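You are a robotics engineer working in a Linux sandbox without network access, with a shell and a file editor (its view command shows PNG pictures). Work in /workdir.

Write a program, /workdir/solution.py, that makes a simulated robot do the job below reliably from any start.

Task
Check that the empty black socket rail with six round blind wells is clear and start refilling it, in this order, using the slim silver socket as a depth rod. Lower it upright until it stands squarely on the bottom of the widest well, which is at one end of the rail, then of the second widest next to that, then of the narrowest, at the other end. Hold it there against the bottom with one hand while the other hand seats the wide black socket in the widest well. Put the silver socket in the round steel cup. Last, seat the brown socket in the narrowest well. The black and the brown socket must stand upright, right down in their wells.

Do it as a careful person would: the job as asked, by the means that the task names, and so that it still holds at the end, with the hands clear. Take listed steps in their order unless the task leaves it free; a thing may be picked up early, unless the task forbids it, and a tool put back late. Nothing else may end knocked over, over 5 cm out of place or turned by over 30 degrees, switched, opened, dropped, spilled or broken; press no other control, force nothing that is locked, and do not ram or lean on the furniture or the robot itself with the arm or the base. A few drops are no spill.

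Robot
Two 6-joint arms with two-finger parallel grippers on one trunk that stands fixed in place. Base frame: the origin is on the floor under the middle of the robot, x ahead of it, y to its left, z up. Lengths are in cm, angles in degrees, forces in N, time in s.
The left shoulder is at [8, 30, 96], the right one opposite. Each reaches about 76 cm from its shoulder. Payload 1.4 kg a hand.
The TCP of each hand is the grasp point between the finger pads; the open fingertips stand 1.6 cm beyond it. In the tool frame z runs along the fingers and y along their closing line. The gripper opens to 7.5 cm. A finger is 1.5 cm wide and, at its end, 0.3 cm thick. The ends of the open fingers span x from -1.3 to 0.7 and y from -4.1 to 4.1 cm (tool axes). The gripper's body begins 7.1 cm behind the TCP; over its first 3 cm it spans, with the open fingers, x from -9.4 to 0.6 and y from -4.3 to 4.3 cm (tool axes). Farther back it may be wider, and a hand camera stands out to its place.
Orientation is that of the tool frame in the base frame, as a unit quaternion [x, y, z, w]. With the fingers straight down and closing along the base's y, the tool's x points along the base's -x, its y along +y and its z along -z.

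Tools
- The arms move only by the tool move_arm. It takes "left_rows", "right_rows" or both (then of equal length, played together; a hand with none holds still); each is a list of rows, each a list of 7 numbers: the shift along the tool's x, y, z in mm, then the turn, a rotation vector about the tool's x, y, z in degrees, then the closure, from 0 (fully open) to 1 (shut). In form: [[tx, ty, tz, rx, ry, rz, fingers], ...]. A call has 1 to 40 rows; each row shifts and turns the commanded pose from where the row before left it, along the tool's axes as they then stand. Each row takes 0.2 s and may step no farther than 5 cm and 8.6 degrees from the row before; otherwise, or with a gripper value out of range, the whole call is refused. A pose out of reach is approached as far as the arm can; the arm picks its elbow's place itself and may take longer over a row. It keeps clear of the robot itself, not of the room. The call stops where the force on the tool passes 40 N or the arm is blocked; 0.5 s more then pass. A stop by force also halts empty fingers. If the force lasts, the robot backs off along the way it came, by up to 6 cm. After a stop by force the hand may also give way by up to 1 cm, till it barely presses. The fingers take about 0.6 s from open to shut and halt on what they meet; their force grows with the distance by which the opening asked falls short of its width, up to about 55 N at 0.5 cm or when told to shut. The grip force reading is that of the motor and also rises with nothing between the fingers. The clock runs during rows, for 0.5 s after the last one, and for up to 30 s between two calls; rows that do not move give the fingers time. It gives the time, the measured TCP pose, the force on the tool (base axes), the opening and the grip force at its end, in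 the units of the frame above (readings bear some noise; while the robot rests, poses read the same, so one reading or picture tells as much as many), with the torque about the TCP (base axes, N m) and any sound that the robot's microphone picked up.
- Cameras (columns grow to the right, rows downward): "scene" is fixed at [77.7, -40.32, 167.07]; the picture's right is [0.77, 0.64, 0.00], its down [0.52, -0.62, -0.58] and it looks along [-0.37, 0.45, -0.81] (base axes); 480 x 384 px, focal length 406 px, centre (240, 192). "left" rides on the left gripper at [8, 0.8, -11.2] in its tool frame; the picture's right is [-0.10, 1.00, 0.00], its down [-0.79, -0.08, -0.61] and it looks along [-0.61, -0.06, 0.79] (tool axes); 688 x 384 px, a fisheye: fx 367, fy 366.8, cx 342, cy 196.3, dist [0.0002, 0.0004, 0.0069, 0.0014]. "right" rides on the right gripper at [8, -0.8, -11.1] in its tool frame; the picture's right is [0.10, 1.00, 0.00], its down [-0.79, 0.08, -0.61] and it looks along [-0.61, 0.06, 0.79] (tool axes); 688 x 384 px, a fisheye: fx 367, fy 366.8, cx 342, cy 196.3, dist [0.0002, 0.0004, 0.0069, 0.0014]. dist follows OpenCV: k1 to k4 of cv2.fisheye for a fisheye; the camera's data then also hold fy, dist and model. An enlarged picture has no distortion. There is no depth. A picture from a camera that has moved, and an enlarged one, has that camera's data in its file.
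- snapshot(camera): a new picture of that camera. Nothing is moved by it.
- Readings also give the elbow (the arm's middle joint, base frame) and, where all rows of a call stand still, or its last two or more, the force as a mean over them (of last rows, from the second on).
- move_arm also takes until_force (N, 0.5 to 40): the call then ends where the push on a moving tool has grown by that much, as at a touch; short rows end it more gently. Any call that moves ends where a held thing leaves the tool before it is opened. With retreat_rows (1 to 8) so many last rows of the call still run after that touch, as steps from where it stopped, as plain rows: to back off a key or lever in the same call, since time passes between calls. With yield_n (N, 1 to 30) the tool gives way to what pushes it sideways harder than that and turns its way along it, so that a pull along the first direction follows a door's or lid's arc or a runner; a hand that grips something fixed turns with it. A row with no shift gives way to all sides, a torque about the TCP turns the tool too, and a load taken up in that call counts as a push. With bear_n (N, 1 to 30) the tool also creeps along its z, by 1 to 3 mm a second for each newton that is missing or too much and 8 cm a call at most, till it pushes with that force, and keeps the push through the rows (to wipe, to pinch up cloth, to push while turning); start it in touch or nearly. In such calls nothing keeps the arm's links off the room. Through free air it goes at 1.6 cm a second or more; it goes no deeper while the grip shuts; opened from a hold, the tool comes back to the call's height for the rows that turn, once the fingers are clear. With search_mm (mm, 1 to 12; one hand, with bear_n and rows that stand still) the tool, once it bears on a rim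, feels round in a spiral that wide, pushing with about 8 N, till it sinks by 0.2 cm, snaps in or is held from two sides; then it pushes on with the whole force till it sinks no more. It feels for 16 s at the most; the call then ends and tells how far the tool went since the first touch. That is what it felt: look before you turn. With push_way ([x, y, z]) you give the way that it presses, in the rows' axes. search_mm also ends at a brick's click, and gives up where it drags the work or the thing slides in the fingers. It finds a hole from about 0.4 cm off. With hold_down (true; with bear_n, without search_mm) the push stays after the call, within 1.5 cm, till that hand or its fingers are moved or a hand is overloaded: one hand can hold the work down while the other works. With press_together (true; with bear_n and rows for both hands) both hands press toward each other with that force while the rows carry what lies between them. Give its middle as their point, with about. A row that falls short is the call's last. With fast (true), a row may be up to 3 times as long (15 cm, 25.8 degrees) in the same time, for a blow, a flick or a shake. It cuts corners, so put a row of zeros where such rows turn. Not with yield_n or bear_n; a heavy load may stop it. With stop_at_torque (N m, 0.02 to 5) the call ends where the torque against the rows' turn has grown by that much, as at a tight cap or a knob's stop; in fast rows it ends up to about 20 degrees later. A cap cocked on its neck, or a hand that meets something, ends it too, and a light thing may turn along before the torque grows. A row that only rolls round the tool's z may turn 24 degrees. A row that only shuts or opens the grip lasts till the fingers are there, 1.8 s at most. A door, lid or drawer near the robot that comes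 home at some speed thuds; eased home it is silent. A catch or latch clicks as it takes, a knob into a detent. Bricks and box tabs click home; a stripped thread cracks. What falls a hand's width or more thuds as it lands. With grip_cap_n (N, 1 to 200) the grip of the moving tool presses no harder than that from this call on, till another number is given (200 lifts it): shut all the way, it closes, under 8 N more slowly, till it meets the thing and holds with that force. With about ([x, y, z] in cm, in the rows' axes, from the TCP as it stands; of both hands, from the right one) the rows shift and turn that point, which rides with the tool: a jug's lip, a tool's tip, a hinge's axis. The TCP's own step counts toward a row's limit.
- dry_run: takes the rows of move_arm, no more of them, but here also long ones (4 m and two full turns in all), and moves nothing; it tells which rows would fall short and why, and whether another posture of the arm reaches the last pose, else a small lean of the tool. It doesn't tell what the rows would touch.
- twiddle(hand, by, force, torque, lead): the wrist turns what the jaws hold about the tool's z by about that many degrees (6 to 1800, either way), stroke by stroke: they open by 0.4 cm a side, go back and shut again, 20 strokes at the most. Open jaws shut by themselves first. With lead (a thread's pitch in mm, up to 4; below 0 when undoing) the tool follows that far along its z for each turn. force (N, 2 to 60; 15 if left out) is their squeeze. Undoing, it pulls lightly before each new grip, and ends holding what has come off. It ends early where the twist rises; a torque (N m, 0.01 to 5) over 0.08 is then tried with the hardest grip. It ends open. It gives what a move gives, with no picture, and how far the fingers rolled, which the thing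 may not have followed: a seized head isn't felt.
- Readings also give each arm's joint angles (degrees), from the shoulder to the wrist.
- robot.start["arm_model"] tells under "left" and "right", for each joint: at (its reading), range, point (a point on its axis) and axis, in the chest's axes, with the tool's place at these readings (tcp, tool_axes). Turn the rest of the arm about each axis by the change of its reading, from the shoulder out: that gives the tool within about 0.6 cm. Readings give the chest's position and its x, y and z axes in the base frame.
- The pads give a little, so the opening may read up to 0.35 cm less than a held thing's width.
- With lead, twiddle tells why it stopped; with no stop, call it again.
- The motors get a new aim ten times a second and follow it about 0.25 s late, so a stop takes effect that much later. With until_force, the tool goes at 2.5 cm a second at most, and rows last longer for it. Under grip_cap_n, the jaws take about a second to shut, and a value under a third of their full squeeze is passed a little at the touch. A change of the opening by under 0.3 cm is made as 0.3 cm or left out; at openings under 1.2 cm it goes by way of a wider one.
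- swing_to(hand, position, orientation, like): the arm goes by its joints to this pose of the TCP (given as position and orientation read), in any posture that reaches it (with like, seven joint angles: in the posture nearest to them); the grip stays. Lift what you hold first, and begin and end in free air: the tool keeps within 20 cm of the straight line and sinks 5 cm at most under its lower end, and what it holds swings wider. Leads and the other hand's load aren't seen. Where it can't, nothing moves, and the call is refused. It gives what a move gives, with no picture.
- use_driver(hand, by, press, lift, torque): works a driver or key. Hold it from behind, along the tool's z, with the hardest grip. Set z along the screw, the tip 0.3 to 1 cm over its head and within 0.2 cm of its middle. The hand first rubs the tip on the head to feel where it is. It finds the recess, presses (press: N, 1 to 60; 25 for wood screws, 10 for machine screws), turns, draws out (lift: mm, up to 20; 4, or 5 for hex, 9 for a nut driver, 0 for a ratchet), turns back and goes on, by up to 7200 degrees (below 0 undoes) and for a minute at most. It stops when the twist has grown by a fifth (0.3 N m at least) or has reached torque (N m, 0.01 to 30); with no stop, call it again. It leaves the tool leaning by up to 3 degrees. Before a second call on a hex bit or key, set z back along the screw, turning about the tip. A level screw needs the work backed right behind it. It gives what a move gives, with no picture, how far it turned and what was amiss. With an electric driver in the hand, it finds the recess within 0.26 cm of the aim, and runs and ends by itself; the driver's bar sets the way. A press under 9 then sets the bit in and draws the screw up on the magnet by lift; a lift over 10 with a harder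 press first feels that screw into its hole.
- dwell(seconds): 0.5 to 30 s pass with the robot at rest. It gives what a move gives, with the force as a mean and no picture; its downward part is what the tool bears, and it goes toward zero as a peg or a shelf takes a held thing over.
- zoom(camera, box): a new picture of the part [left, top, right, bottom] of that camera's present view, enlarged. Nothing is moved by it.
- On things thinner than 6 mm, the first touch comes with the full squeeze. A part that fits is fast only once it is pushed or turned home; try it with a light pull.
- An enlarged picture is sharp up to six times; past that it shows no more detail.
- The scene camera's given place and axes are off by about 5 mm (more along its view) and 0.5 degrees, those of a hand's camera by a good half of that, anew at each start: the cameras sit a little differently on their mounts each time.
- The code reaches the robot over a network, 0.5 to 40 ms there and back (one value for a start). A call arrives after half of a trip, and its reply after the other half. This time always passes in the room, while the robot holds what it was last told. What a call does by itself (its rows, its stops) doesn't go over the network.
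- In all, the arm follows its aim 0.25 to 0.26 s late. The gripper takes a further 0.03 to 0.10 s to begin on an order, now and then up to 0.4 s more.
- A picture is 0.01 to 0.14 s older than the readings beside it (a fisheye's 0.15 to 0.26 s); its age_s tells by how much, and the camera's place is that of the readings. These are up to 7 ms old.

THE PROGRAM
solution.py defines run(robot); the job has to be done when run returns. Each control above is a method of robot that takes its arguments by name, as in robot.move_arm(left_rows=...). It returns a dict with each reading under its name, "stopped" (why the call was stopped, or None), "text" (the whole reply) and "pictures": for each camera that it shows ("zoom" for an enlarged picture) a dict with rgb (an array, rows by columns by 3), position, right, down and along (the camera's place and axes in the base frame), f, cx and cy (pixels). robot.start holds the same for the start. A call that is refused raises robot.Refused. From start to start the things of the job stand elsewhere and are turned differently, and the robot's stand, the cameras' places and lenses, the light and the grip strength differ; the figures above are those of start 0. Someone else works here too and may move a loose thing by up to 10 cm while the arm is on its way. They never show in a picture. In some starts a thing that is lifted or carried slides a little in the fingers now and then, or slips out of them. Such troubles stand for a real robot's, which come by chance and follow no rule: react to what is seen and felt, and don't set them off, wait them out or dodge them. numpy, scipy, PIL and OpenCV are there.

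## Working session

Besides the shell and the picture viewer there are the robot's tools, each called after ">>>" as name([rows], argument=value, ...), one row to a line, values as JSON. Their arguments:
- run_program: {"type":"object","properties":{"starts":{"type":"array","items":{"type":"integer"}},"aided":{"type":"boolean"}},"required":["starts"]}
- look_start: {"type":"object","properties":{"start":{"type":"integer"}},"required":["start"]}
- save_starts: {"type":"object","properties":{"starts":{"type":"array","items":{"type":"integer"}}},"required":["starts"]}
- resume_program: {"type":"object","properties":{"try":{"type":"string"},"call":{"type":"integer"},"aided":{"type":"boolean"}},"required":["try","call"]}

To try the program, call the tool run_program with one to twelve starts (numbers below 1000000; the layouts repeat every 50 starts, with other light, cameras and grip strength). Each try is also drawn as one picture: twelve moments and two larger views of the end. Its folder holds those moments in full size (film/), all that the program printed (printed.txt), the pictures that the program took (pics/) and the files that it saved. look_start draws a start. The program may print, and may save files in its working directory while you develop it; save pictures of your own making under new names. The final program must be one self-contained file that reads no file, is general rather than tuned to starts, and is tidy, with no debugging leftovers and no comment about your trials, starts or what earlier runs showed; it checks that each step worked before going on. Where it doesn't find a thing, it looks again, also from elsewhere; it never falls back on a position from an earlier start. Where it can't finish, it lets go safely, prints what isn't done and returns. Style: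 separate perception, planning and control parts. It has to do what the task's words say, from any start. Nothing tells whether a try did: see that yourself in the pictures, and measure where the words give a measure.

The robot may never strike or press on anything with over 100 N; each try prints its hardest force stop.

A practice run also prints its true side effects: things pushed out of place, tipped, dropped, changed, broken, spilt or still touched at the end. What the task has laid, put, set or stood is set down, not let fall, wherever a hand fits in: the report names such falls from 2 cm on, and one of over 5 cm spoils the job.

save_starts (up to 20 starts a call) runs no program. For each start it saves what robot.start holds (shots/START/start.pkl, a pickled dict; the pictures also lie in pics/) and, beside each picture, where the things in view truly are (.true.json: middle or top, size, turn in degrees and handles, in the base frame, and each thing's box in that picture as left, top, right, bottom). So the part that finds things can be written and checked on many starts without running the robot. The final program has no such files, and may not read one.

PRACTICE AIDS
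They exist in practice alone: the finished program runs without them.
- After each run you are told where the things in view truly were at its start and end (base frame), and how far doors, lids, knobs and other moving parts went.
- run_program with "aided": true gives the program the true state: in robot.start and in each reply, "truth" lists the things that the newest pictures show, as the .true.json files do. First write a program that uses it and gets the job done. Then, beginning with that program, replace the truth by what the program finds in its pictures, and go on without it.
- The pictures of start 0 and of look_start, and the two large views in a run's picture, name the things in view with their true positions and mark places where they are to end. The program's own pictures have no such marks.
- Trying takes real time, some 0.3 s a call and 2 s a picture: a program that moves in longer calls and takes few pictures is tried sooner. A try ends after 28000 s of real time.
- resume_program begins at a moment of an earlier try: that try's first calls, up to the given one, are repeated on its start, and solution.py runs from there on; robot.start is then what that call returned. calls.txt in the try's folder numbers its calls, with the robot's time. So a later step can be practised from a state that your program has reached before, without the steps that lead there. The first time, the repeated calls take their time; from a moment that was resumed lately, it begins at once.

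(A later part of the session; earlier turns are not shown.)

View /workdir/dev/a.png

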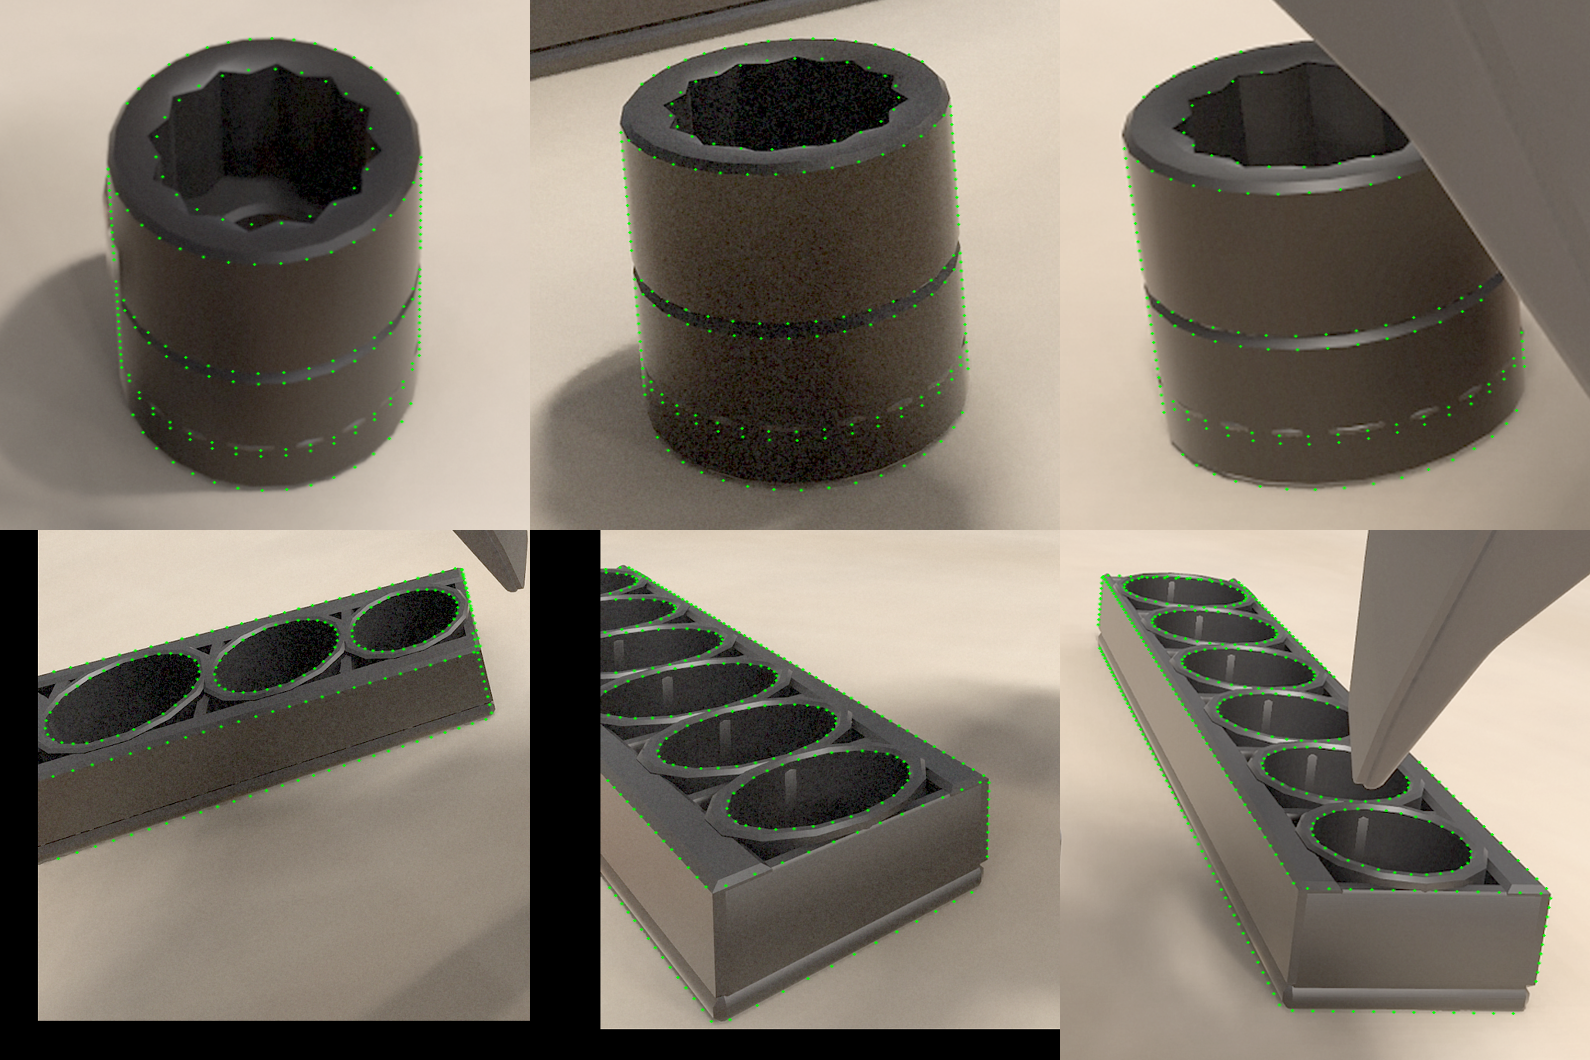

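```bash
cd /workdir && ls -la . src dev runs && cat dev/build.sh && cat src/00_head.py src/10_geometry.py src/20_shapes.py
```

```text
.:
total 88
drwxr-xr-x  8 agent agent  4096 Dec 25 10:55 .
drwxr-xr-x 22 root  root   4096 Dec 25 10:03 ..
drwxr-xr-x  2 agent agent  4096 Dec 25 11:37 dev
drwxr-xr-x  2 agent agent  4096 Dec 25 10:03 pics
drwxr-xr-x 18 agent agent  4096 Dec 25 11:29 runs
drwxr-xr-x 42 agent agent  4096 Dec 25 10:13 shots
-rw-r--r--  1 agent agent 55820 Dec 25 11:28 solution.py
drwxr-xr-x  2 agent agent  4096 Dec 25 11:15 src
drwxr-xr-x  3 agent agent  4096 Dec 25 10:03 start0

dev:
total 955396
drwxr-xr-x 2 agent agent      4096 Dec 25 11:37 .
drwxr-xr-x 8 agent agent      4096 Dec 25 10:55 ..
-rw-r--r-- 1 agent agent 419937564 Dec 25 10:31 F.pkl
-rw-r--r-- 1 agent agent 542227989 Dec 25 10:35 G.pkl
-rw-r--r-- 1 agent agent      1623 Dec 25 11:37 P.pkl
-rw-r--r-- 1 agent agent   2268744 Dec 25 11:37 a.png
-rw-r--r-- 1 agent agent   1693783 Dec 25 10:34 b.png
-rwxr-xr-x 1 agent agent       244 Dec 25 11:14 build.sh
-rw-r--r-- 1 agent agent      6116 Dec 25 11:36 bundle.py
-rw-r--r-- 1 agent agent      2992 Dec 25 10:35 cal.py
-rw-r--r-- 1 agent agent      1235 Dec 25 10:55 cal2.py
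-rw-r--r-- 1 agent agent      2624 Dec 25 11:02 cal3.py
-rw-r--r-- 1 agent agent      2102 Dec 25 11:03 cal4.py
-rw-r--r-- 1 agent agent     30465 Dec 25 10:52 cm.pkl
-rw-r--r-- 1 agent agent      2830 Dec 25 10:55 core.py
-rw-r--r-- 1 agent agent      1133 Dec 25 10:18 e1.py
-rw-r--r-- 1 agent agent       872 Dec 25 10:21 e2.py
-rw-r--r-- 1 agent agent      1331 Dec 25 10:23 e3.py
-rw-r--r-- 1 agent agent      2386 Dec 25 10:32 e4.py
-rw-r--r-- 1 agent agent       898 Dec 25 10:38 e5.py
-rw-r--r-- 1 agent agent      1859 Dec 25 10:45 e6.py
-rw-r--r-- 1 agent agent      2102 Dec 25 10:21 explib.py
-rw-r--r-- 1 agent agent      8781 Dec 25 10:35 fit0.py
-rw-r--r-- 1 agent agent      2314 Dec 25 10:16 kin.py
-rw-r--r-- 1 agent agent      1140 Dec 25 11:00 lay.py
-rw-r--r-- 1 agent agent   3614883 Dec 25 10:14 m0.png
-rw-r--r-- 1 agent agent   3589582 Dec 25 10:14 m12.png
-rw-r--r-- 1 agent agent   3532242 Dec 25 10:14 m24.png
-rw-r--r-- 1 agent agent   1177645 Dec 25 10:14 m36.png
-rwxr-xr-x 1 agent agent       136 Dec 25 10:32 mk.sh
-rw-r--r-- 1 agent agent       432 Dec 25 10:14 mont.py
-rw-r--r-- 1 agent agent     48190 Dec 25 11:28 prog.py
-rw-r--r-- 1 agent agent      2171 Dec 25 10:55 shapes_cal.py
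-rw-r--r-- 1 agent agent      1247 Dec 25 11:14 t_plan.py
-rw-r--r-- 1 agent agent       838 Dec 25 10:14 tab.py
-rw-r--r-- 1 agent agent      1613 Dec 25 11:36 tl.py
-rw-r--r-- 1 agent agent      5930 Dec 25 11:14 trace.py
-rw-r--r-- 1 agent agent       961 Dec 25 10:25 v1.py
-rw-r--r-- 1 agent agent       652 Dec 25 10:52 v10.py
-rw-r--r-- 1 agent agent       468 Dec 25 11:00 v11.py
-rw-r--r-- 1 agent agent       884 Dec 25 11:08 v12.py
-rw-r--r-- 1 agent agent       753 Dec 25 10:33 v2.py
-rw-r--r-- 1 agent agent      1106 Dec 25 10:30 v3.py
-rw-r--r-- 1 agent agent       712 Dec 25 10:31 v4.py
-rw-r--r-- 1 agent agent      1567 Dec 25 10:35 v5.py
-rw-r--r-- 1 agent agent      1132 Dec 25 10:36 v6.py
-rw-r--r-- 1 agent agent      1449 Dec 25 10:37 v7.py
-rw-r--r-- 1 agent agent       721 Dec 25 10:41 v8.py
-rw-r--r-- 1 agent agent      1329 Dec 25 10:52 v9.py
-rw-r--r-- 1 agent agent      1700 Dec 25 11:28 x1.py

runs:
total 72
drwxr-xr-x 18 agent agent 4096 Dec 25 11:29 .
drwxr-xr-x  8 agent agent 4096 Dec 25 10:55 ..
drwxr-xr-x  3 agent agent 4096 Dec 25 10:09 002_start1
drwxr-xr-x  4 agent agent 4096 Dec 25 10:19 004_start0
drwxr-xr-x  4 agent agent 4096 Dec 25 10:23 005_start0
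drwxr-xr-x  4 agent agent 4096 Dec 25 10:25 006_start0
drwxr-xr-x  4 agent agent 4096 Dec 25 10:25 006_start1
drwxr-xr-x  4 agent agent 4096 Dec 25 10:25 006_start2
drwxr-xr-x  4 agent agent 4096 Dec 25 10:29 007_start5
drwxr-xr-x  4 agent agent 4096 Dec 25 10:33 008_start2
drwxr-xr-x  4 agent agent 4096 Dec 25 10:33 008_start5
drwxr-xr-x  4 agent agent 4096 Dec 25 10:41 009_start1
drwxr-xr-x  4 agent agent 4096 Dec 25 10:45 010_start1
drwxr-xr-x  4 agent agent 4096 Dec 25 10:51 011_start1
drwxr-xr-x  4 agent agent 4096 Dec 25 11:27 012_start0
drwxr-xr-x  4 agent agent 4096 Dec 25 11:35 013_start22
drwxr-xr-x  4 agent agent 4096 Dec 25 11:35 013_start37
drwxr-xr-x  4 agent agent 4096 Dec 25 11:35 013_start9

src:
total 72
drwxr-xr-x 2 agent agent  4096 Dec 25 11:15 .
drwxr-xr-x 8 agent agent  4096 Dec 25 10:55 ..
-rw-r--r-- 1 agent agent   948 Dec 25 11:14 00_head.py
-rw-r--r-- 1 agent agent  2601 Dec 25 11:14 10_geometry.py
-rw-r--r-- 1 agent agent  7143 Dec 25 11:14 20_shapes.py
-rw-r--r-- 1 agent agent 11327 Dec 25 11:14 30_view.py
-rw-r--r-- 1 agent agent  2839 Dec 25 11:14 40_camera.py
-rw-r--r-- 1 agent agent  7617 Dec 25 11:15 50_plan.py
-rw-r--r-- 1 agent agent  4917 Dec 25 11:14 60_arm.py
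-rw-r--r-- 1 agent agent  9183 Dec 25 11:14 70_hand.py
-rw-r--r-- 1 agent agent  1615 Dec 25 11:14 80_job.py
#!/bin/bash
cd /workdir; cat src/*.py > dev/prog.py
if [ "$1" = final ]; then cp dev/prog.py solution.py; else cat dev/prog.py dev/trace.py $1 > solution.py; fi
python3 -c "import ast;ast.parse(open('solution.py').read())" && wc -l dev/prog.py
"""Sound three wells of the socket rail with the silver socket, then seat two sockets.

The arms are soft and their readings are a centimetre or two off, so all fine work is done
by eye. Each thing has a model of its edges, which is fitted to enlarged pictures. The scene
camera finds the things; a hand's camera then tells where that hand, and the socket in it,
truly are in relation to them. Touch is felt as a hand that stops following its command.

Lengths are in cm, in the base frame unless another is named.
"""
from collections import namedtuple
from itertools import product

import cv2
import numpy as np
from scipy.ndimage import gaussian_filter1d
from scipy.spatial.transform import Rotation

BENCH = 86.0                              # height of the bench top
WORK_AREA = ((28, 88), (-46, 42))         # the part of it that is searched, in x and y


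class Mishap(Exception):
    """A step did not work out; it may be tried again."""


# ======================================================================
# Geometry
# ======================================================================

UP = np.array([0.0, 0.0, 1.0])
LEVEL = np.array([1.0, 1.0, 0.0])


def unit(v):
    return np.asarray(v, float) / (np.linalg.norm(v) + 1e-12)


def turn(v):
    """Rotation matrix of a rotation vector (radians)."""
    return cv2.Rodrigues(np.asarray(v, float))[0]


def yaw(degrees):
    return turn(np.radians(degrees) * UP)


def turn_vector(R):
    return Rotation.from_matrix(R).as_rotvec()


def turn_onto(a, b):
    """The least rotation that takes direction a to direction b."""
    axis = np.cross(unit(a), unit(b))
    return turn(unit(axis) * np.arctan2(np.linalg.norm(axis), unit(a) @ unit(b)))


def degrees_between(a, b):
    return np.degrees(np.arccos(np.clip(unit(a) @ unit(b), -1, 1)))


class Pose:
    """A rigid placement; `a @ b` composes poses or carries points."""

    def __init__(self, p=(0, 0, 0), R=np.eye(3)):
        self.p, self.R = np.array(p, float), np.array(R, float)

    def __matmul__(self, other):
        if isinstance(other, Pose):
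            return Pose(self.R @ other.p + self.p, self.R @ other.R)
        return np.asarray(other, float) @ self.R.T + self.p

    @property
    def axis(self):
        return self.R[:, 2]

    @property
    def lean(self):
        return degrees_between(self.axis, UP)

    def inverse(self):
        return Pose(-self.R.T @ self.p, self.R.T)

    def shifted(self, by):
        return Pose(self.p + by, self.R)

    def turned(self, R, about):
        return Pose(about + R @ (self.p - about), R @ self.R)

    def towards(self, other, share):
        swing = turn_vector(other.R @ self.R.T)
        return Pose(self.p + share * (other.p - self.p), turn(share * swing) @ self.R)

    def gap(self, other):
        """Distance (cm) and angle (degrees) to another pose."""
        return (np.linalg.norm(other.p - self.p),
                np.degrees(np.linalg.norm(turn_vector(other.R @ self.R.T))))


def spread(shift, angle, axes=np.eye(3)):
    """Covariance of a pose from standard deviations (cm, degrees) along `axes`."""
    deviation = np.r_[np.broadcast_to(shift, 3), np.radians(np.broadcast_to(angle, 3))]
    frame = np.kron(np.eye(2), axes)
    return frame @ np.diag(deviation ** 2) @ frame.T


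def circle(radius, height, count=16):
    angle = np.linspace(0, 2 * np.pi, count, endpoint=False)
    return np.c_[radius * np.cos(angle), radius * np.sin(angle), np.full(count, height)]


def grid(*axes):
    return np.array(list(product(*axes)), float)


# ======================================================================
# Perception: what the things look like
# ======================================================================
# A shape's frame lies in the middle of its foot, z up. edges(eye) samples the edges seen
# from `eye`, one row each: place, direction, outward side, sign and weight. Sign 1 means
# that the outward side is the brighter one, 0 that it may be either.

def straight(a, b, outward, count, sign, weight):
    a, b = np.asarray(a, float), np.asarray(b, float)
    share = (np.arange(count)[:, None] + 0.5) / count
    return np.hstack([a + share * (b - a),
                      np.tile(np.r_[unit(b - a), outward, sign, weight], (count, 1))])


def curved(centre, radius, bearing, half_angle, outward, count, sign, weight):
    """Samples of a level arc; `outward` None is away from its centre."""
    angle = bearing + half_angle * (2 * np.arange(count) + 1 - count) / count
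    radial = np.c_[np.cos(angle), np.sin(angle), 0 * angle]
    outward = radial if outward is None else np.tile(outward, (count, 1))
    return np.hstack([centre + radius * radial, np.cross(UP, radial), outward,
                      np.tile([sign, weight], (count, 1))])


def flanks(eye, radius, low, high, count, sign, weight):
    """The two straight outlines of an upright cylinder."""
    bearing = np.arctan2(eye[1], eye[0])
    half = np.arccos(min(1.0, radius / np.hypot(*eye[:2])))
    sides = [np.array([np.cos(a), np.sin(a), 0]) for a in (bearing - half, bearing + half)]
    return np.vstack([straight(radius * s + low * UP, radius * s + high * UP, s, count, sign, weight)
                      for s in sides])


class Socket:
    """A socket: a dark bore in its top, a band round its middle and a groove near its foot."""

    grain = 0.1          # finest detail that a search for it uses
    yaws = (0,)

    def __init__(self, name, radius, height, bore, band, groove, dark, bite):
        self.name, self.radius, self.height = name, radius, height
        self.bore, self.band, self.groove, self.sign = bore, band, groove, int(dark)
        self.bite = bite     # how far the fingers reach down from its top
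        self.tops = circle(radius, height)
        self.corners = np.vstack([self.tops, circle(radius, 0)])

    def edges(self, eye):
        near = np.arctan2(eye[1], eye[0])
        far = near + np.pi
        r, h = self.radius, self.height

        def arc(height, radius, bearing, outward, sign, weight):
            return curved(height * UP, radius, bearing, 1.25, outward, 16, sign, weight)

        rows = [flanks(eye, r, 0.1, h - 0.15, 28, self.sign, 1),
                arc(0.03, r - 0.02, near if eye[2] > 0 else far, -UP, self.sign, 1),
                arc(h - 0.02, r - 0.06, far if eye[2] > h else near, UP, self.sign, 1),
                arc(h - 0.11, r, near, UP, 0, 0.6),
                arc(self.band + 0.07, r, near, UP, 0, 0.5),
                arc(self.band - 0.07, r, near, UP, 0, 0.5),
                arc(self.groove + 0.04, r, near, UP, 1, 0.5),
                arc(self.groove - 0.04, r, near, -UP, 1, 0.5)]
        if eye[2] - h > 0.2 * np.hypot(*eye[:2]):
            rows.append(curved((h - 0.09) * UP, self.bore, near, np.pi, None, 24, 1,
                               0.5 if self.sign else 1.5))
        return np.vstack(rows)


class Rail:
    """The rail; its x runs from the narrowest well to the widest."""

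    name = "socket rail"
    grain = 0.25
    yaws = range(0, 360, 6)
    FLOOR, RIM = 0.4, 2.2
    WELLS = ((7.992, 1.707), (4.345, 1.581), (0.896, 1.52),
             (-2.425, 1.459), (-5.547, 1.333), (-8.479, 1.273))     # place along it, radius
    corners = grid((-10.05, 10.05), (-2.05, 2.05), (0, RIM))
    tops = grid(np.linspace(-10, 10, 21), (-2, 0, 2), (RIM,))

    def bottom(self, well):
        return np.array([self.WELLS[well][0], 0, self.FLOOR])

    def edges(self, eye):
        signs = np.array([(1, 1, 1), (-1, 1, 1), (-1, -1, 1), (1, -1, 1)])
        faces = np.array([(0, 1, 0), (-1, 0, 0), (0, -1, 0), (1, 0, 0)])
        top, foot = signs * (10.05, 2.019, 2.06), signs * (9.937, 1.916, -0.08)
        facing = np.sum(faces * (eye - top), 1) > 0
        rows = [curved(np.array([along, 0, self.RIM]), radius, 0, np.pi, None, 32, 1, 0.7)
                for along, radius in self.WELLS]
        for k, face in enumerate(faces):
            ends, long = [k, (k + 1) % 4], k % 2 == 0
            count = 60 if long else 12
            if facing[k]:
                rows.append(straight(*foot[ends], face - UP, count, 1, 0.6))
                rows.append(straight(*top[ends], face, count, 0, 0.5))
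            else:
                rows.append(straight(*top[ends], face + UP, count, 1, 1 if long else 0.2))
            if facing[k] != facing[k - 1]:
                rows.append(straight(top[k] - 1.6 * UP, top[k], face + faces[k - 1], 10, 1, 1.5))
        return np.vstack(rows)


class Cup:
    name = "steel cup"
    grain = 0.2
    yaws = (0,)
    FLOOR, RIM = 0.25, 5.0
    tops = circle(4.92, RIM, 60)
    corners = np.vstack([circle(5, 0), circle(5, RIM)])

    def edges(self, eye):
        near = np.arctan2(eye[1], eye[0])
        return np.vstack([curved(4.92 * UP, 5.0, near + np.pi, 1.45, None, 50, 1, 1),
                          curved(4.94 * UP, 4.834, near, 1.5, None, 50, 1, 1),
                          curved(0.05 * UP, 5.05, near, 1.1, -UP, 40, 0, 0.5),
                          flanks(eye, 4.96, 0.4, 4.7, 16, 0, 0.7)])


class Fingers:
    """The gripper, in the tool frame; edges() are those of the fully open fingers."""

    grain = 0.1
    OPEN = 7.5
    corners = grid((-3, 0.6), (-4.4, 4.4), (-1.5, 1.6))

    def edges(self, eye):
        rows = []
        for side in (-1, 1):
            inner, flip = np.array([0, side * self.OPEN / 2, 0]), np.array([1, side, 1])
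            for a, b, outward, count, weight in (
                    ((0.6, 0.3, 1.35), (0.6, 0.63, -0.5), (0, 1, 0), 20, 1),
                    ((-0.93, 0.03, 1.35), (-3.02, 0.03, -1.5), (0, -1, 0), 20, 1),
                    ((0.6, 0.08, 1.54), (0.6, 0.18, 1.54), (1, 0, 1), 3, 2)):
                rows.append(straight(inner + flip * a, inner + flip * b, flip * outward, count, 1, weight))
        return np.vstack(rows)

    @staticmethod
    def parts(width):
        """Corners of the convex parts that a hand's camera sees."""
        tip = [(0.6, 0, 1.6), (0.6, 0.27, 1.6), (-0.8, 0, 1.6),
               (0.6, 0, -0.8), (0.6, 0.7, -0.8), (-2.5, 0, -0.8)]
        root = tip[3:] + [(0.6, 0, -7), (0.6, 2.6, -4.5), (0.6, 2.6, -7), (-6.5, 0, -7)]
        fingers = [(np.array(part) + (0, width / 2, 0)) * (1, side, 1)
                   for part in (tip, root) for side in (-1, 1)]
        return fingers + [grid((-9.4, 0.6), (-4.5, 4.5), (-7.1, -10))]


SILVER = Socket("silver socket", 0.76, 5.0, 0.42, 2.47, 0.94, dark=False, bite=1.7)
BLACK = Socket("black socket", 1.53, 3.0, 1.09, 1.47, 0.54, dark=True, bite=1.6)
BROWN = Socket("brown socket", 1.11, 4.0, 0.72, 2.0, 0.81, dark=True, bite=1.8)
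RAIL, CUP, FINGERS = Rail(), Cup(), Fingers()
WIDEST, SECOND, NARROWEST = 0, 1, 5
```

```bash
cd /workdir && cat src/30_view.py src/40_camera.py
```

```text
# ======================================================================
# Perception: fitting shapes to pictures
# ======================================================================

Contour = namedtuple("Contour", "points pixels normals sign weight share")
Belief = namedtuple("Belief", "pose cov pivot")     # cov: of a shift, and a turn about pivot
Match = namedtuple("Match", "pose cov score share merit")

EVIDENCE = 150.0      # as how many independent edge points a whole outline counts
CONVINCING = 0.42     # least score at which a fit is believed


class View:
    """An undistorted picture, the place of its camera and what blocks its sight."""

    def __init__(self, picture, pose):
        self.pose, self.f, self.rgb = pose, picture["f"], picture["rgb"]
        self.centre = np.array([picture["cx"], picture["cy"]]) - 0.5
        self.gray = self.rgb.mean(2, dtype=np.float32)
        self.size = np.array(self.gray.shape[::-1])
        self.blocked_beyond = np.full(self.gray.shape, np.inf, np.float32)
        self.pyramid = {}

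    def project(self, points):
        local = self.pose.inverse() @ points
        depth = np.maximum(local[..., 2], 0.1)
        return self.centre + self.f * local[..., :2] / depth[..., None], depth

    def pixels_per_cm(self, point):
        return self.f / self.project(point)[1]

    def sees(self, points):
        pixels, depth = self.project(points)
        seen = (pixels > 4).all(1) & (pixels < self.size - 5).all(1) & (depth > 1)
        column, row = pixels[seen].round().astype(int).T
        seen[seen] = depth[seen] < self.blocked_beyond[row, column]
        return seen

    def onto_bench(self, pose):
        """The pose slid along the line of sight until it stands on the bench."""
        sight = pose.p - self.pose.p
        return pose.shifted(sight * (BENCH - pose.p[2]) / sight[2])

    def block(self, corners, depth=None):
        """Mark the hull of `corners` as hiding all that lies beyond `depth`."""
        pixels, depths = self.project(corners)
        if depths.min() < 1:
            return
        hull = cv2.convexHull(np.clip(pixels, -9000, 9000).round().astype(np.int32))
        mask = cv2.fillConvexPoly(np.zeros(self.gray.shape, np.uint8), hull, 1)
        cv2.polylines(mask, [hull], True, 1, int(4 + 0.1 * self.f / depths.mean()))
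        depth = depths.mean() if depth is None else depth
        self.blocked_beyond[mask > 0] = np.minimum(self.blocked_beyond[mask > 0], depth)

    def contour(self, shape, pose, floor=None):
        """A shape's edge samples in the picture; with `floor`, only those seen above it."""
        rows = shape.edges(pose.inverse() @ self.pose.p)
        points = pose @ rows[:, :3]
        pixels = self.project(points)[0]
        along, outward = (self.project(points + 0.01 * rows[:, k:k + 3] @ pose.R.T)[0] - pixels
                          for k in (3, 6))
        normals = along[:, ::-1] * [-1, 1] / (np.linalg.norm(along, axis=1)[:, None] + 1e-12)
        normals[np.sum(normals * outward, 1) < 0] *= -1
        keep = np.ones(len(rows), bool) if floor is None else self.sees(points) & (points[:, 2] > floor)
        weight = rows[keep, 10] / rows[:, 10].sum()
        return Contour(points[keep], pixels[keep], normals[keep], rows[keep, 9], weight, weight.sum())

    def slopes(self, step):
        """Edge directions, with and without sign, in a copy `step` times smaller."""
        if step not in self.pyramid:
            small = cv2.resize(np.log(self.gray + 20), None, fx=1 / step, fy=1 / step,
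                               interpolation=cv2.INTER_AREA)
            small = cv2.GaussianBlur(small, (0, 0), 0.9)
            x, y = cv2.Sobel(small, -1, 1, 0) / 8, cv2.Sobel(small, -1, 0, 1) / 8
            x, y = np.array([x, y]) / (np.hypot(x, y) + 0.015)
            free = cv2.resize(np.float32(self.blocked_beyond > 0), small.shape[::-1])
            self.pyramid[step] = np.dstack([x, y, x * x - y * y, 2 * x * y]) * free[..., None]
        return self.pyramid[step]

    def edges_near(self, contour, reach):
        """Offsets along each sample's normal, and strengths, of its four best edges."""
        steps = np.arange(-reach - 4, reach + 5)
        sideways = contour.normals[:, ::-1] * [1, -1]
        across = contour.pixels[:, None] + contour.normals[:, None] * steps[:, None]
        strip = np.mean([cv2.remap(self.gray, np.float32(across + k * sideways[:, None]), None,
                                   cv2.INTER_LINEAR, borderMode=cv2.BORDER_REPLICATE)
                         for k in range(-3, 4)], 0)
        level = gaussian_filter1d(strip, 1.0, axis=1)[:, 4:-4]
        slope = gaussian_filter1d(strip, 1.0, axis=1, order=1)
        slope = np.where(contour.sign[:, None] == 0, abs(slope), slope)
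        before, here, after = slope[:, 3:-5], slope[:, 4:-4], slope[:, 5:-3]
        peak = (here > before) & (here >= after) & (here > 0)
        bend = np.minimum(before - 2 * here + after, -1e-6)
        offsets = steps[4:-4] + peak * 0.5 * (before - after) / bend
        contrast = peak * here / (0.7 + 0.012 * level)
        best = np.argsort(-contrast, axis=1)[:, :4]
        contrast = np.take_along_axis(contrast, best, 1)
        strength = contrast ** 2 / (1 + contrast ** 2) * (0.7 + 0.15 * np.log1p(contrast))
        return np.take_along_axis(offsets, best, 1), strength

    def sensitivity(self, contour, pivot):
        """Pixels along each normal per unit of shift, and of turn about `pivot`."""
        depth = self.project(contour.points)[1]
        radial = np.sum(contour.normals * (contour.pixels - self.centre), 1)
        per_shift = np.c_[self.f * contour.normals, -radial] / depth[:, None] @ self.pose.R.T
        return np.hstack([per_shift, np.cross(contour.points - pivot, per_shift)])


def slide(view, shape, pose, radius):
    """Slide a shape's outline over the picture; returns the best response and pose near by."""
    scale = view.pixels_per_cm(pose.p)
    step = 2 ** max(0, round(2 * np.log2(shape.grain * scale)) / 2)
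    field, contour = view.slopes(step), view.contour(shape, pose)
    cells = np.round((contour.pixels + 0.5) / step - 0.5).astype(int)
    first, size, room = cells.min(0), np.ptp(cells, axis=0) + 1, int(radius * scale / step) + 1
    if size.max() > 600:
        return 0.0, pose
    x, y = contour.normals.T
    plain = 1 - 0.7 * contour.sign
    stencil = np.zeros((size[1], size[0], 4), np.float32)
    np.add.at(stencil, tuple((cells - first).T[::-1]), contour.weight[:, None] * np.c_[
        x * contour.sign, y * contour.sign, (x * x - y * y) * plain, 2 * x * y * plain])
    patch = cv2.warpAffine(field, np.c_[np.eye(2), room - first], tuple(map(int, size + 2 * room)),
                           flags=cv2.INTER_NEAREST)
    _, response, _, spot = cv2.minMaxLoc(cv2.matchTemplate(patch, stencil, cv2.TM_CCORR))
    return response, pose.shifted(view.pose.R[:, :2] @ (np.array(spot) - room) * step / scale)


def refine(view, shape, belief, pose, floor=-np.inf, trials=32):
    """Draw a shape's edges from `pose` onto those of the picture, within what `belief` allows."""
    prior = np.linalg.inv(belief.cov)
    random = np.random.default_rng(0)
    scale = view.pixels_per_cm(pose.p)
    noise = 0.6 + 0.008 * scale
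    for reach in (int(4 + 3 * shape.grain * scale), int(4 + 0.1 * scale), int(3 + 0.03 * scale)):
        contour = view.contour(shape, pose, floor)
        if contour.share < 0.12:
            return Match(pose, belief.cov, 0.0, 0.0, -np.inf)
        pivot = pose @ (belief.pose.inverse() @ belief.pivot)
        strayed = np.r_[pivot - belief.pivot, turn_vector(pose.R @ belief.pose.R.T)]
        offsets, strengths = view.edges_near(contour, reach)
        J = view.sensitivity(contour, pivot)
        scatter = np.linalg.inv((J.T * contour.weight) @ J / (reach / 2.5) ** 2 + prior)
        steps = random.standard_normal((trials, 6)) @ np.linalg.cholesky(scatter).T
        steps[0] = 0
        for width in np.geomspace(max(noise, reach / 4), noise, 7):
            closeness = 1 / (1 + ((offsets - (steps @ J.T)[..., None]) / width) ** 2)
            pick = (strengths * closeness).argmax(2)[..., None]
            trust = np.take_along_axis(strengths * closeness ** 2, pick, 2)[..., 0]
            trust *= EVIDENCE * contour.weight / width ** 2
            aims = np.take_along_axis(offsets[None], pick, 2)[..., 0]
            information = (J.T * trust[:, None]) @ J + prior
            steps = np.linalg.solve(information, ((trust * aims) @ J - prior @ strayed)[..., None])[..., 0]
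        misses = offsets - (steps @ J.T)[..., None]
        support = (strengths / (1 + (misses / noise) ** 2)).max(2) @ contour.weight
        merit = support - np.sum((steps + strayed) @ prior * (steps + strayed), 1) / EVIDENCE
        best = merit.argmax()
        pose = pose.turned(turn(steps[best, 3:]), pivot).shifted(steps[best, :3])
    return Match(pose, np.linalg.inv(information[best]), support[best] / contour.share,
                 contour.share, merit[best])


def locate(view, shape, belief, radius, floor=-np.inf):
    """The best fit of a shape within about `radius` of where it is believed to be."""
    samples = np.random.default_rng(0).standard_normal((16, 6)) @ np.linalg.cholesky(belief.cov).T
    sight = unit(belief.pose.p - view.pose.p)
    starts = []
    for sample in samples:
        guess = belief.pose.turned(turn(sample[3:]), belief.pose.p).shifted(sight * (sample[:3] @ sight))
        starts.append(slide(view, shape, guess, radius))
    starts = [belief.pose] + [pose for _, pose in sorted(starts, key=lambda start: -start[0])[:4]]
    return max((refine(view, shape, belief, pose, floor) for pose in starts), key=lambda m: m.merit)


def find(view, shape, doubt):
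    """Search the work area for a shape; `doubt` is the covariance of the camera's own pose."""
    spacing = 8 + 30 * (shape.grain - 0.1)
    spots = grid(*(np.arange(low + spacing / 2, high, spacing) for low, high in WORK_AREA), (BENCH,))
    pixels = view.project(spots)[0] / view.size
    spots = spots[(abs(pixels - 0.5) < 0.6).all(1)]
    hints = sorted((slide(view, shape, Pose(spot, yaw(angle)), 0.7 * spacing)
                    for spot in spots for angle in shape.yaws), key=lambda hint: -hint[0])
    matches = []
    for _, pose in hints[:8]:
        pose = view.onto_bench(pose)
        loose = doubt + spread((1, 1, 0.1), (0.1, 0.1, 3))
        matches.append(locate(view, shape, Belief(pose, loose, pose.p), 1.0))
    best = max(matches, key=lambda match: match.merit, default=None)
    if best is None or best.score < CONVINCING or best.share < 0.5:
        return None
    place = view.onto_bench(best.pose)
    return Pose(place.p, turn_onto(place.axis, UP) @ place.R)


def clutter(view):
    """Tops of whatever may stand where the picture does not show bare bench."""
    spots = grid(*(np.arange(low - 6, high, 1.0) for low, high in WORK_AREA), (BENCH,))
    spots = spots[view.sees(spots)]
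    column, row = view.project(spots)[0].round().astype(int).T
    colour = cv2.blur(view.rgb, (5, 5))[row, column] + 1.0
    warmth, light = np.log(colour[:, 0] / colour[:, 2]), colour.sum(1)
    lit = light > np.median(light)
    odd = (abs(warmth - np.median(warmth[lit])) > 0.2) | (light < 0.3 * np.median(light[lit]))
    return spots[odd] + 3.5 * UP


# ======================================================================
# Perception: taking pictures
# ======================================================================

def camera_pose(picture):
    axes = np.column_stack([picture["right"], picture["down"], picture["along"]])
    return Pose(picture["position"], Rotation.from_matrix(axes).as_matrix())


def scene_view(robot, tiles=4):
    """The scene camera's picture of the work area, put together from enlarged parts."""
    whole = robot.start["pictures"]["scene"]
    pose, (height, width) = camera_pose(whole), whole["rgb"].shape[:2]
    spots = grid(*(np.arange(low, high, 2.0) for low, high in WORK_AREA), (BENCH, BENCH + 5))
    size = np.array([width, height]) // tiles
    needed = {tuple(cell) for cell in (View(whole, pose).project(spots)[0] // size).astype(int)}
    rgb = cv2.resize(whole["rgb"], None, fx=tiles, fy=tiles)
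    for column, row in sorted(needed & set(product(range(tiles), repeat=2))):
        box = np.r_[size * (column, row), size * (column + 1, row + 1)].tolist()
        part = robot.zoom(camera="scene", box=box)["pictures"]["zoom"]["rgb"]
        rgb[row * height:(row + 1) * height, column * width:(column + 1) * width] = part
    return View({"rgb": rgb, **{key: tiles * whole[key] for key in ("f", "cx", "cy")}}, pose)


class HandCamera:
    """The fisheye camera on a hand; `mount` is its pose in the tool frame."""

    def __init__(self, robot, side, tool):
        self.robot, self.side = robot, side
        self.lens = robot.start["pictures"][side]
        self.mount = tool.inverse() @ camera_pose(self.lens)
        self.checked = False

    def view(self, tool, points, margin):
        """An enlarged picture that takes in `points` and `margin` cm round them."""
        pose = tool @ self.mount
        local = pose.inverse() @ points
        across = np.linalg.norm(local[:, :2], axis=1)[:, None] + 1e-9
        pixels = self.lens["f"] * local[:, :2] / across * np.arctan2(across, local[:, 2:])
        pixels += (self.lens["cx"], self.lens["cy"])
        room = self.lens["f"] * margin / np.linalg.norm(local, axis=1).min()
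        size = np.array(self.lens["rgb"].shape[1::-1])
        low = np.clip(pixels.min(0) - room, (100, 0), size - (160, 60))
        high = np.clip(pixels.max(0) + room, low + 60, size - (100, 0))
        reply = self.robot.zoom(camera=self.side, box=np.r_[low, high].astype(int).tolist())
        return View(reply["pictures"]["zoom"], pose)

    def check_mount(self):
        """Correct the mount by where the fully open fingers appear."""
        view = self.view(Pose(), FINGERS.corners, 0.6)
        match = locate(view, FINGERS, Belief(Pose(), spread(0.3, 0.3), np.zeros(3)), 0.8)
        if match.score > 0.6:
            self.mount, self.checked = match.pose.inverse() @ self.mount, True
```

```bash
cd /workdir && cat src/50_plan.py src/60_arm.py
```

```text
# ======================================================================
# Planning
# ======================================================================

PINCH = np.array([0.1, 0.0, 1.2])       # where a socket's axis crosses the pads (tool frame)
FINGERTIP = np.array([0.6, 0.0, 1.6])   # the lowest corner of a tilted hand
PLAY = 2.4                              # how much wider than a socket the fingers open

Berth = namedtuple("Berth", "foot lean drop cost")   # a place to bring a socket to


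class World:
    """Where the things stand. A socket in a hand has no place."""

    def __init__(self):
        self.places = {}
        self.seated = {}                  # socket: its well
        self.clutter = np.empty((0, 3))

    def put(self, shape, pose):
        self.places[shape] = pose
        for socket, well in self.seated.items():
            self.places[socket] = Pose(self.bottom(well))

    def bottom(self, well):
        return self.places[RAIL] @ RAIL.bottom(well)

    def tops(self, without):
        return np.vstack([pose @ shape.tops for shape, pose in self.places.items()
                          if shape not in without])


class Reach:
    """How far an arm reaches, worked out from the places of its joints."""

    def __init__(self, start, side):
        model = start["arm_model"][side]
        chest = Pose(start["chest position"], np.transpose(start["chest axes"]))
        base, shoulder, _, elbow, knuckle, _, roll = np.array(model["point"])
        tool = Pose(model["tcp"], np.transpose(model["tool_axes"]))
        wrist = roll + tool.axis * ((model["point"][5] - roll) @ tool.axis)
        self.base = chest @ (base * LEVEL + shoulder * UP)
        self.offset = np.linalg.norm((shoulder - base) * LEVEL)
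        self.upper, self.fore, self.link = np.linalg.norm(
            [elbow - shoulder, knuckle - elbow, wrist - knuckle], axis=1)
        self.wrist = tool.inverse() @ wrist
        self.most_bend = (degrees_between(knuckle - elbow, tool.axis)
                          + model["range"][4][1] - model["at"][4])

    def outward(self, point):
        return unit((point - self.base) * LEVEL)

    def bearing(self, point):
        return np.degrees(np.arctan2(*self.outward(point)[1::-1]))

    def slack(self, pose):
        """About how many cm are to spare at this pose of the tool."""
        wrist = pose @ self.wrist
        plane = np.array([self.outward(wrist), UP])
        along = unit(plane @ pose.axis)
        out, up = plane @ (wrist - self.base) - self.link * along - (self.offset, 0)
        span = np.hypot(out, up)
        cosine = (self.fore ** 2 + span ** 2 - self.upper ** 2) / (2 * self.fore * span)
        bend = np.arctan2(up, out) - np.arccos(np.clip(cosine, -1, 1)) - np.arctan2(*along[::-1])
        return min(self.upper + self.fore - span, (self.most_bend - 5 - np.degrees(bend)) / 4)


def tool_axes(heading, tilt):
    """Fingers tilted from straight down towards `heading`, closing along a level line."""
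    return yaw(heading) @ turn([0, -np.radians(tilt), 0]) @ np.diag([-1.0, 1.0, -1.0])


def standoff(pose, height):
    """The pose raised by `height`; beyond the first few cm it also draws back."""
    return pose.shifted(height * UP + 0.6 * max(0, height - 3.5) * unit(pose.R[:, 0] * LEVEL))


def finger_balls(width):
    """Balls (x, y, z, radius in the tool frame) that fill out the fingers."""
    z = np.linspace(1.0, -6.0, 11)
    radius = np.interp(z, (-6, 1), (2.4, 0.6))
    return np.vstack([np.c_[0.6 - radius, side * (width / 2 + 0.25 * radius), z, radius]
                      for side in (-1, 1)])


BODY_BALLS = np.vstack([grid((-2.4, -6.5), (-2, 2), (-9.8,), (3.2,)),
                        grid((-4.4,), (0,), (-15, -21, -27), (5,)),
                        grid((5, 8.4), (-0.8, 0.8), (-11.8,), (1.9,))])


def clearance(pose, balls, tops):
    """Least gap between the balls and upright columns that end at `tops`."""
    gaps = (pose @ balls[:, :3])[:, None] - tops
    gaps[..., 2] = np.maximum(gaps[..., 2], 0)
    return np.min(np.linalg.norm(gaps, axis=2) - balls[:, 3:], initial=np.inf)


class Planner:
    """Chooses poses for one hand that it can reach and that keep it clear of things."""

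    SLANTS = (0, -12, 12, -25, 25, -40, 40)      # headings tried, from straight outward

    def __init__(self, reach, world):
        self.reach, self.world = reach, world

    def cost(self, pose, width, tops):
        slack = self.reach.slack(pose.shifted(3 * UP))
        if slack < 0.2:
            return np.inf
        balls = np.vstack([finger_balls(width), BODY_BALLS])
        centres = pose @ BODY_BALLS[:, :3]
        gap = min(clearance(pose, balls, tops), np.min(centres[:, 2] - BODY_BALLS[:, 3]) - BENCH - 0.5)
        if gap < 0:
            return np.inf
        unsure = clearance(pose, BODY_BALLS[-4:], self.world.clutter)
        return (0.3 * max(0, 2.2 - slack) ** 2 + 1.5 * max(0, 1.3 - gap) ** 2
                + 0.4 * np.clip(1 - unsure, 0, 2) ** 2)

    def holding(self, grip, berth, slant):
        """The tool pose that holds a socket, gripped at `grip`, in a berth."""
        R = tool_axes(self.reach.bearing(berth.foot) + slant, 30)
        lean = np.radians(berth.lean)
        axis = np.cos(lean) * UP - np.sin(lean) * self.reach.outward(berth.foot)
        R = turn_onto(R @ grip.axis, axis) @ R
        return Pose(berth.foot - R @ grip.p, R)

    def delivery(self, socket, grip, berths):
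        """Cost, berth and slant of the best way to bring a gripped socket to one of `berths`."""
        tops = self.world.tops(without=(socket, RAIL))
        best = (np.inf, None, 0)
        for berth, slant in product(berths, self.SLANTS):
            cost = berth.cost + 0.01 * abs(slant)
            if cost < best[0]:
                cost += self.cost(self.holding(grip, berth, slant), 2 * socket.radius + 1, tops)
                best = min(best, (cost, berth, slant), key=lambda option: option[0])
        return best

    def grasp(self, socket, errands):
        """Cost and tool pose of the best grasp that also serves each list of berths in `errands`."""
        place, tops = self.world.places[socket], self.world.tops(without=(socket,))
        best = (np.inf, None)
        for tilt in range(15, 61, 3):
            options = []
            for slant in self.SLANTS:
                R = tool_axes(self.reach.bearing(place.p) + slant, tilt)
                height = socket.height - socket.bite + (R @ (PINCH - FINGERTIP))[2]
                pose = Pose(place.p + height * UP - R @ PINCH, R)
                cost = self.cost(pose, 2 * socket.radius + PLAY, tops)
                options.append((cost + 0.01 * abs(slant) + 0.03 * abs(tilt - 24), pose))
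            cost, pose = min(options, key=lambda option: option[0])
            if cost < best[0]:
                cost += sum(self.delivery(socket, pose.inverse() @ place, berths)[0] for berths in errands)
                best = min(best, (cost, pose), key=lambda option: option[0])
        return best

    def in_well(self, well):
        return [Berth(self.world.bottom(well), 0, 0, 0)]

    def in_cup(self):
        """Upright on the cup's floor if that can be reached, else nearer, leaning or higher."""
        middle = self.world.places[CUP].p + CUP.FLOOR * UP
        berths = [Berth(middle - near * self.reach.outward(middle) + drop * UP, lean, drop,
                        0.15 * near + 0.06 * lean + (drop > 0) + drop ** 2)
                  for near, lean, drop in product((0, 1, 2, 2.8), (0, 10, 20, 30), (0, 0.7, 1.4, 2.2, 3))]
        return sorted(berths, key=lambda berth: berth.cost)


# ======================================================================
# Control: moving an arm
# ======================================================================

class Arm:
    """Steers one arm by its readings, corrected by what its camera has seen."""

    STEP = 0.35        # by how much the command sinks at a time when feeling for a touch

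    def __init__(self, robot, side):
        self.robot, self.side = robot, side
        self.read(robot.start)
        self.axes = self.reading.R       # the commanded orientation, along which rows count
        self.closure = 0.0
        self.tip = PINCH                 # the point that is steered (tool frame)
        self.pressed = 0.0               # how far the command lies below what the hand touches
        self.forget()

    def forget(self):
        self.error, self.cov = Pose(), spread(1.3, 3.0)

    def read(self, reply):
        self.reading = Pose(reply[self.side + "_position"],
                            Rotation.from_quat(reply[self.side + "_orientation"]).as_matrix())
        self.width = reply[self.side + "_grip_width"]

    @property
    def pose(self):
        return self.reading @ self.error

    def correct(self, pose, cov):
        self.error, self.cov = self.reading.inverse() @ pose, cov

    def play(self, rows):
        before = self.reading
        reply = self.robot.move_arm(**{self.side + "_rows": rows})
        self.read(reply)
        distance, angle = before.gap(self.reading)
        drift = spread(min(1.2, 0.04 + 0.04 * distance + 0.02 * angle),
                       min(2.5, 0.15 + 0.07 * distance + 0.05 * angle))
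        self.cov = self.cov + drift
        if reply["stopped"] or Pose(R=self.axes).gap(Pose(R=self.reading.R))[1] > 8:
            self.axes = self.reading.R
        if reply["stopped"]:
            raise Mishap(f"the {self.side} arm stopped: {reply['stopped']}")

    def push(self, shift, swing=np.zeros(3)):
        """Shift the command's tip, and turn the command about it."""
        start = Pose(R=self.axes)
        end = start.turned(turn(swing), start @ self.tip).shifted(shift)
        distance, angle = start.gap(end)
        count = int(min(38, max(distance / 2.5, angle / 5) + 1))
        poses = [start.towards(end, k / count) for k in range(count + 1)]
        steps = [a.inverse() @ b for a, b in zip(poses, poses[1:])] + [Pose()] * 2
        self.axes = end.R
        self.play([np.r_[10 * step.p, np.degrees(turn_vector(step.R)), self.closure].tolist()
                   for step in steps])

    def miss(self, goal):
        """Shift of the tip and turn that are still wanting to reach `goal`."""
        aim = goal @ self.error.inverse()
        return aim @ self.tip - self.reading @ self.tip, turn_vector(aim.R @ self.reading.R.T)

    def settle(self, goal, across=0.4, height=0.5, degrees=2.5, tries=5):
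        """Go to `goal` and keep correcting until the hand is that near; tells whether it is."""
        for attempt in range(tries + 1):
            shift, swing = self.miss(goal)
            distance, askew = np.linalg.norm(shift), np.degrees(np.linalg.norm(swing)) > degrees
            if np.hypot(*shift[:2]) < across and abs(shift[2]) < height and not askew:
                return True
            if attempt > 2 and distance > 2:
                raise Mishap(f"the {self.side} hand can't get where it should")
            if attempt < tries:
                far = distance > 1.2
                rise = 1 if far else 0.7 if abs(shift[2]) > height / 2 else 0
                self.push(shift * (LEVEL * (1 if far else 0.85) + UP * rise),
                          swing * (1 if far or askew else 0.3))
        return False

    def sink(self, goal, press, lowest):
        """Go down the plumb line of `goal` until the hand bears on something or is `lowest` above it.

        It bears once the command has gone `press` cm on without it. Returns its height over `goal`.
        """
        self.pressed = 0.0
        shift, swing = self.miss(goal)
        while self.pressed < press and -shift[2] > lowest:
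            before = shift[2]
            self.push(shift * LEVEL * (0.8 if self.pressed < 0.3 else 0) - self.STEP * UP, 0.4 * swing)
            shift, swing = self.miss(goal)
            lag = self.STEP - (shift[2] - before)
            self.pressed = self.pressed + lag if lag > 0.55 * self.STEP else 0.0
        return -shift[2]

    def ease(self):
        """Take the push off what the hand bears on."""
        if self.pressed:
            self.push(self.pressed * UP)
            self.pressed = 0.0

    def rise(self, height):
        self.ease()
        self.settle(self.pose.shifted(height * UP))

    def open(self, width):
        self.closure = float(np.clip(1 - width / FINGERS.OPEN, 0, 1))
        self.play([[0, 0, 0, 0, 0, 0, self.closure]] * 4)

    def wait(self, seconds):
        self.read(self.robot.dwell(seconds=seconds))
```

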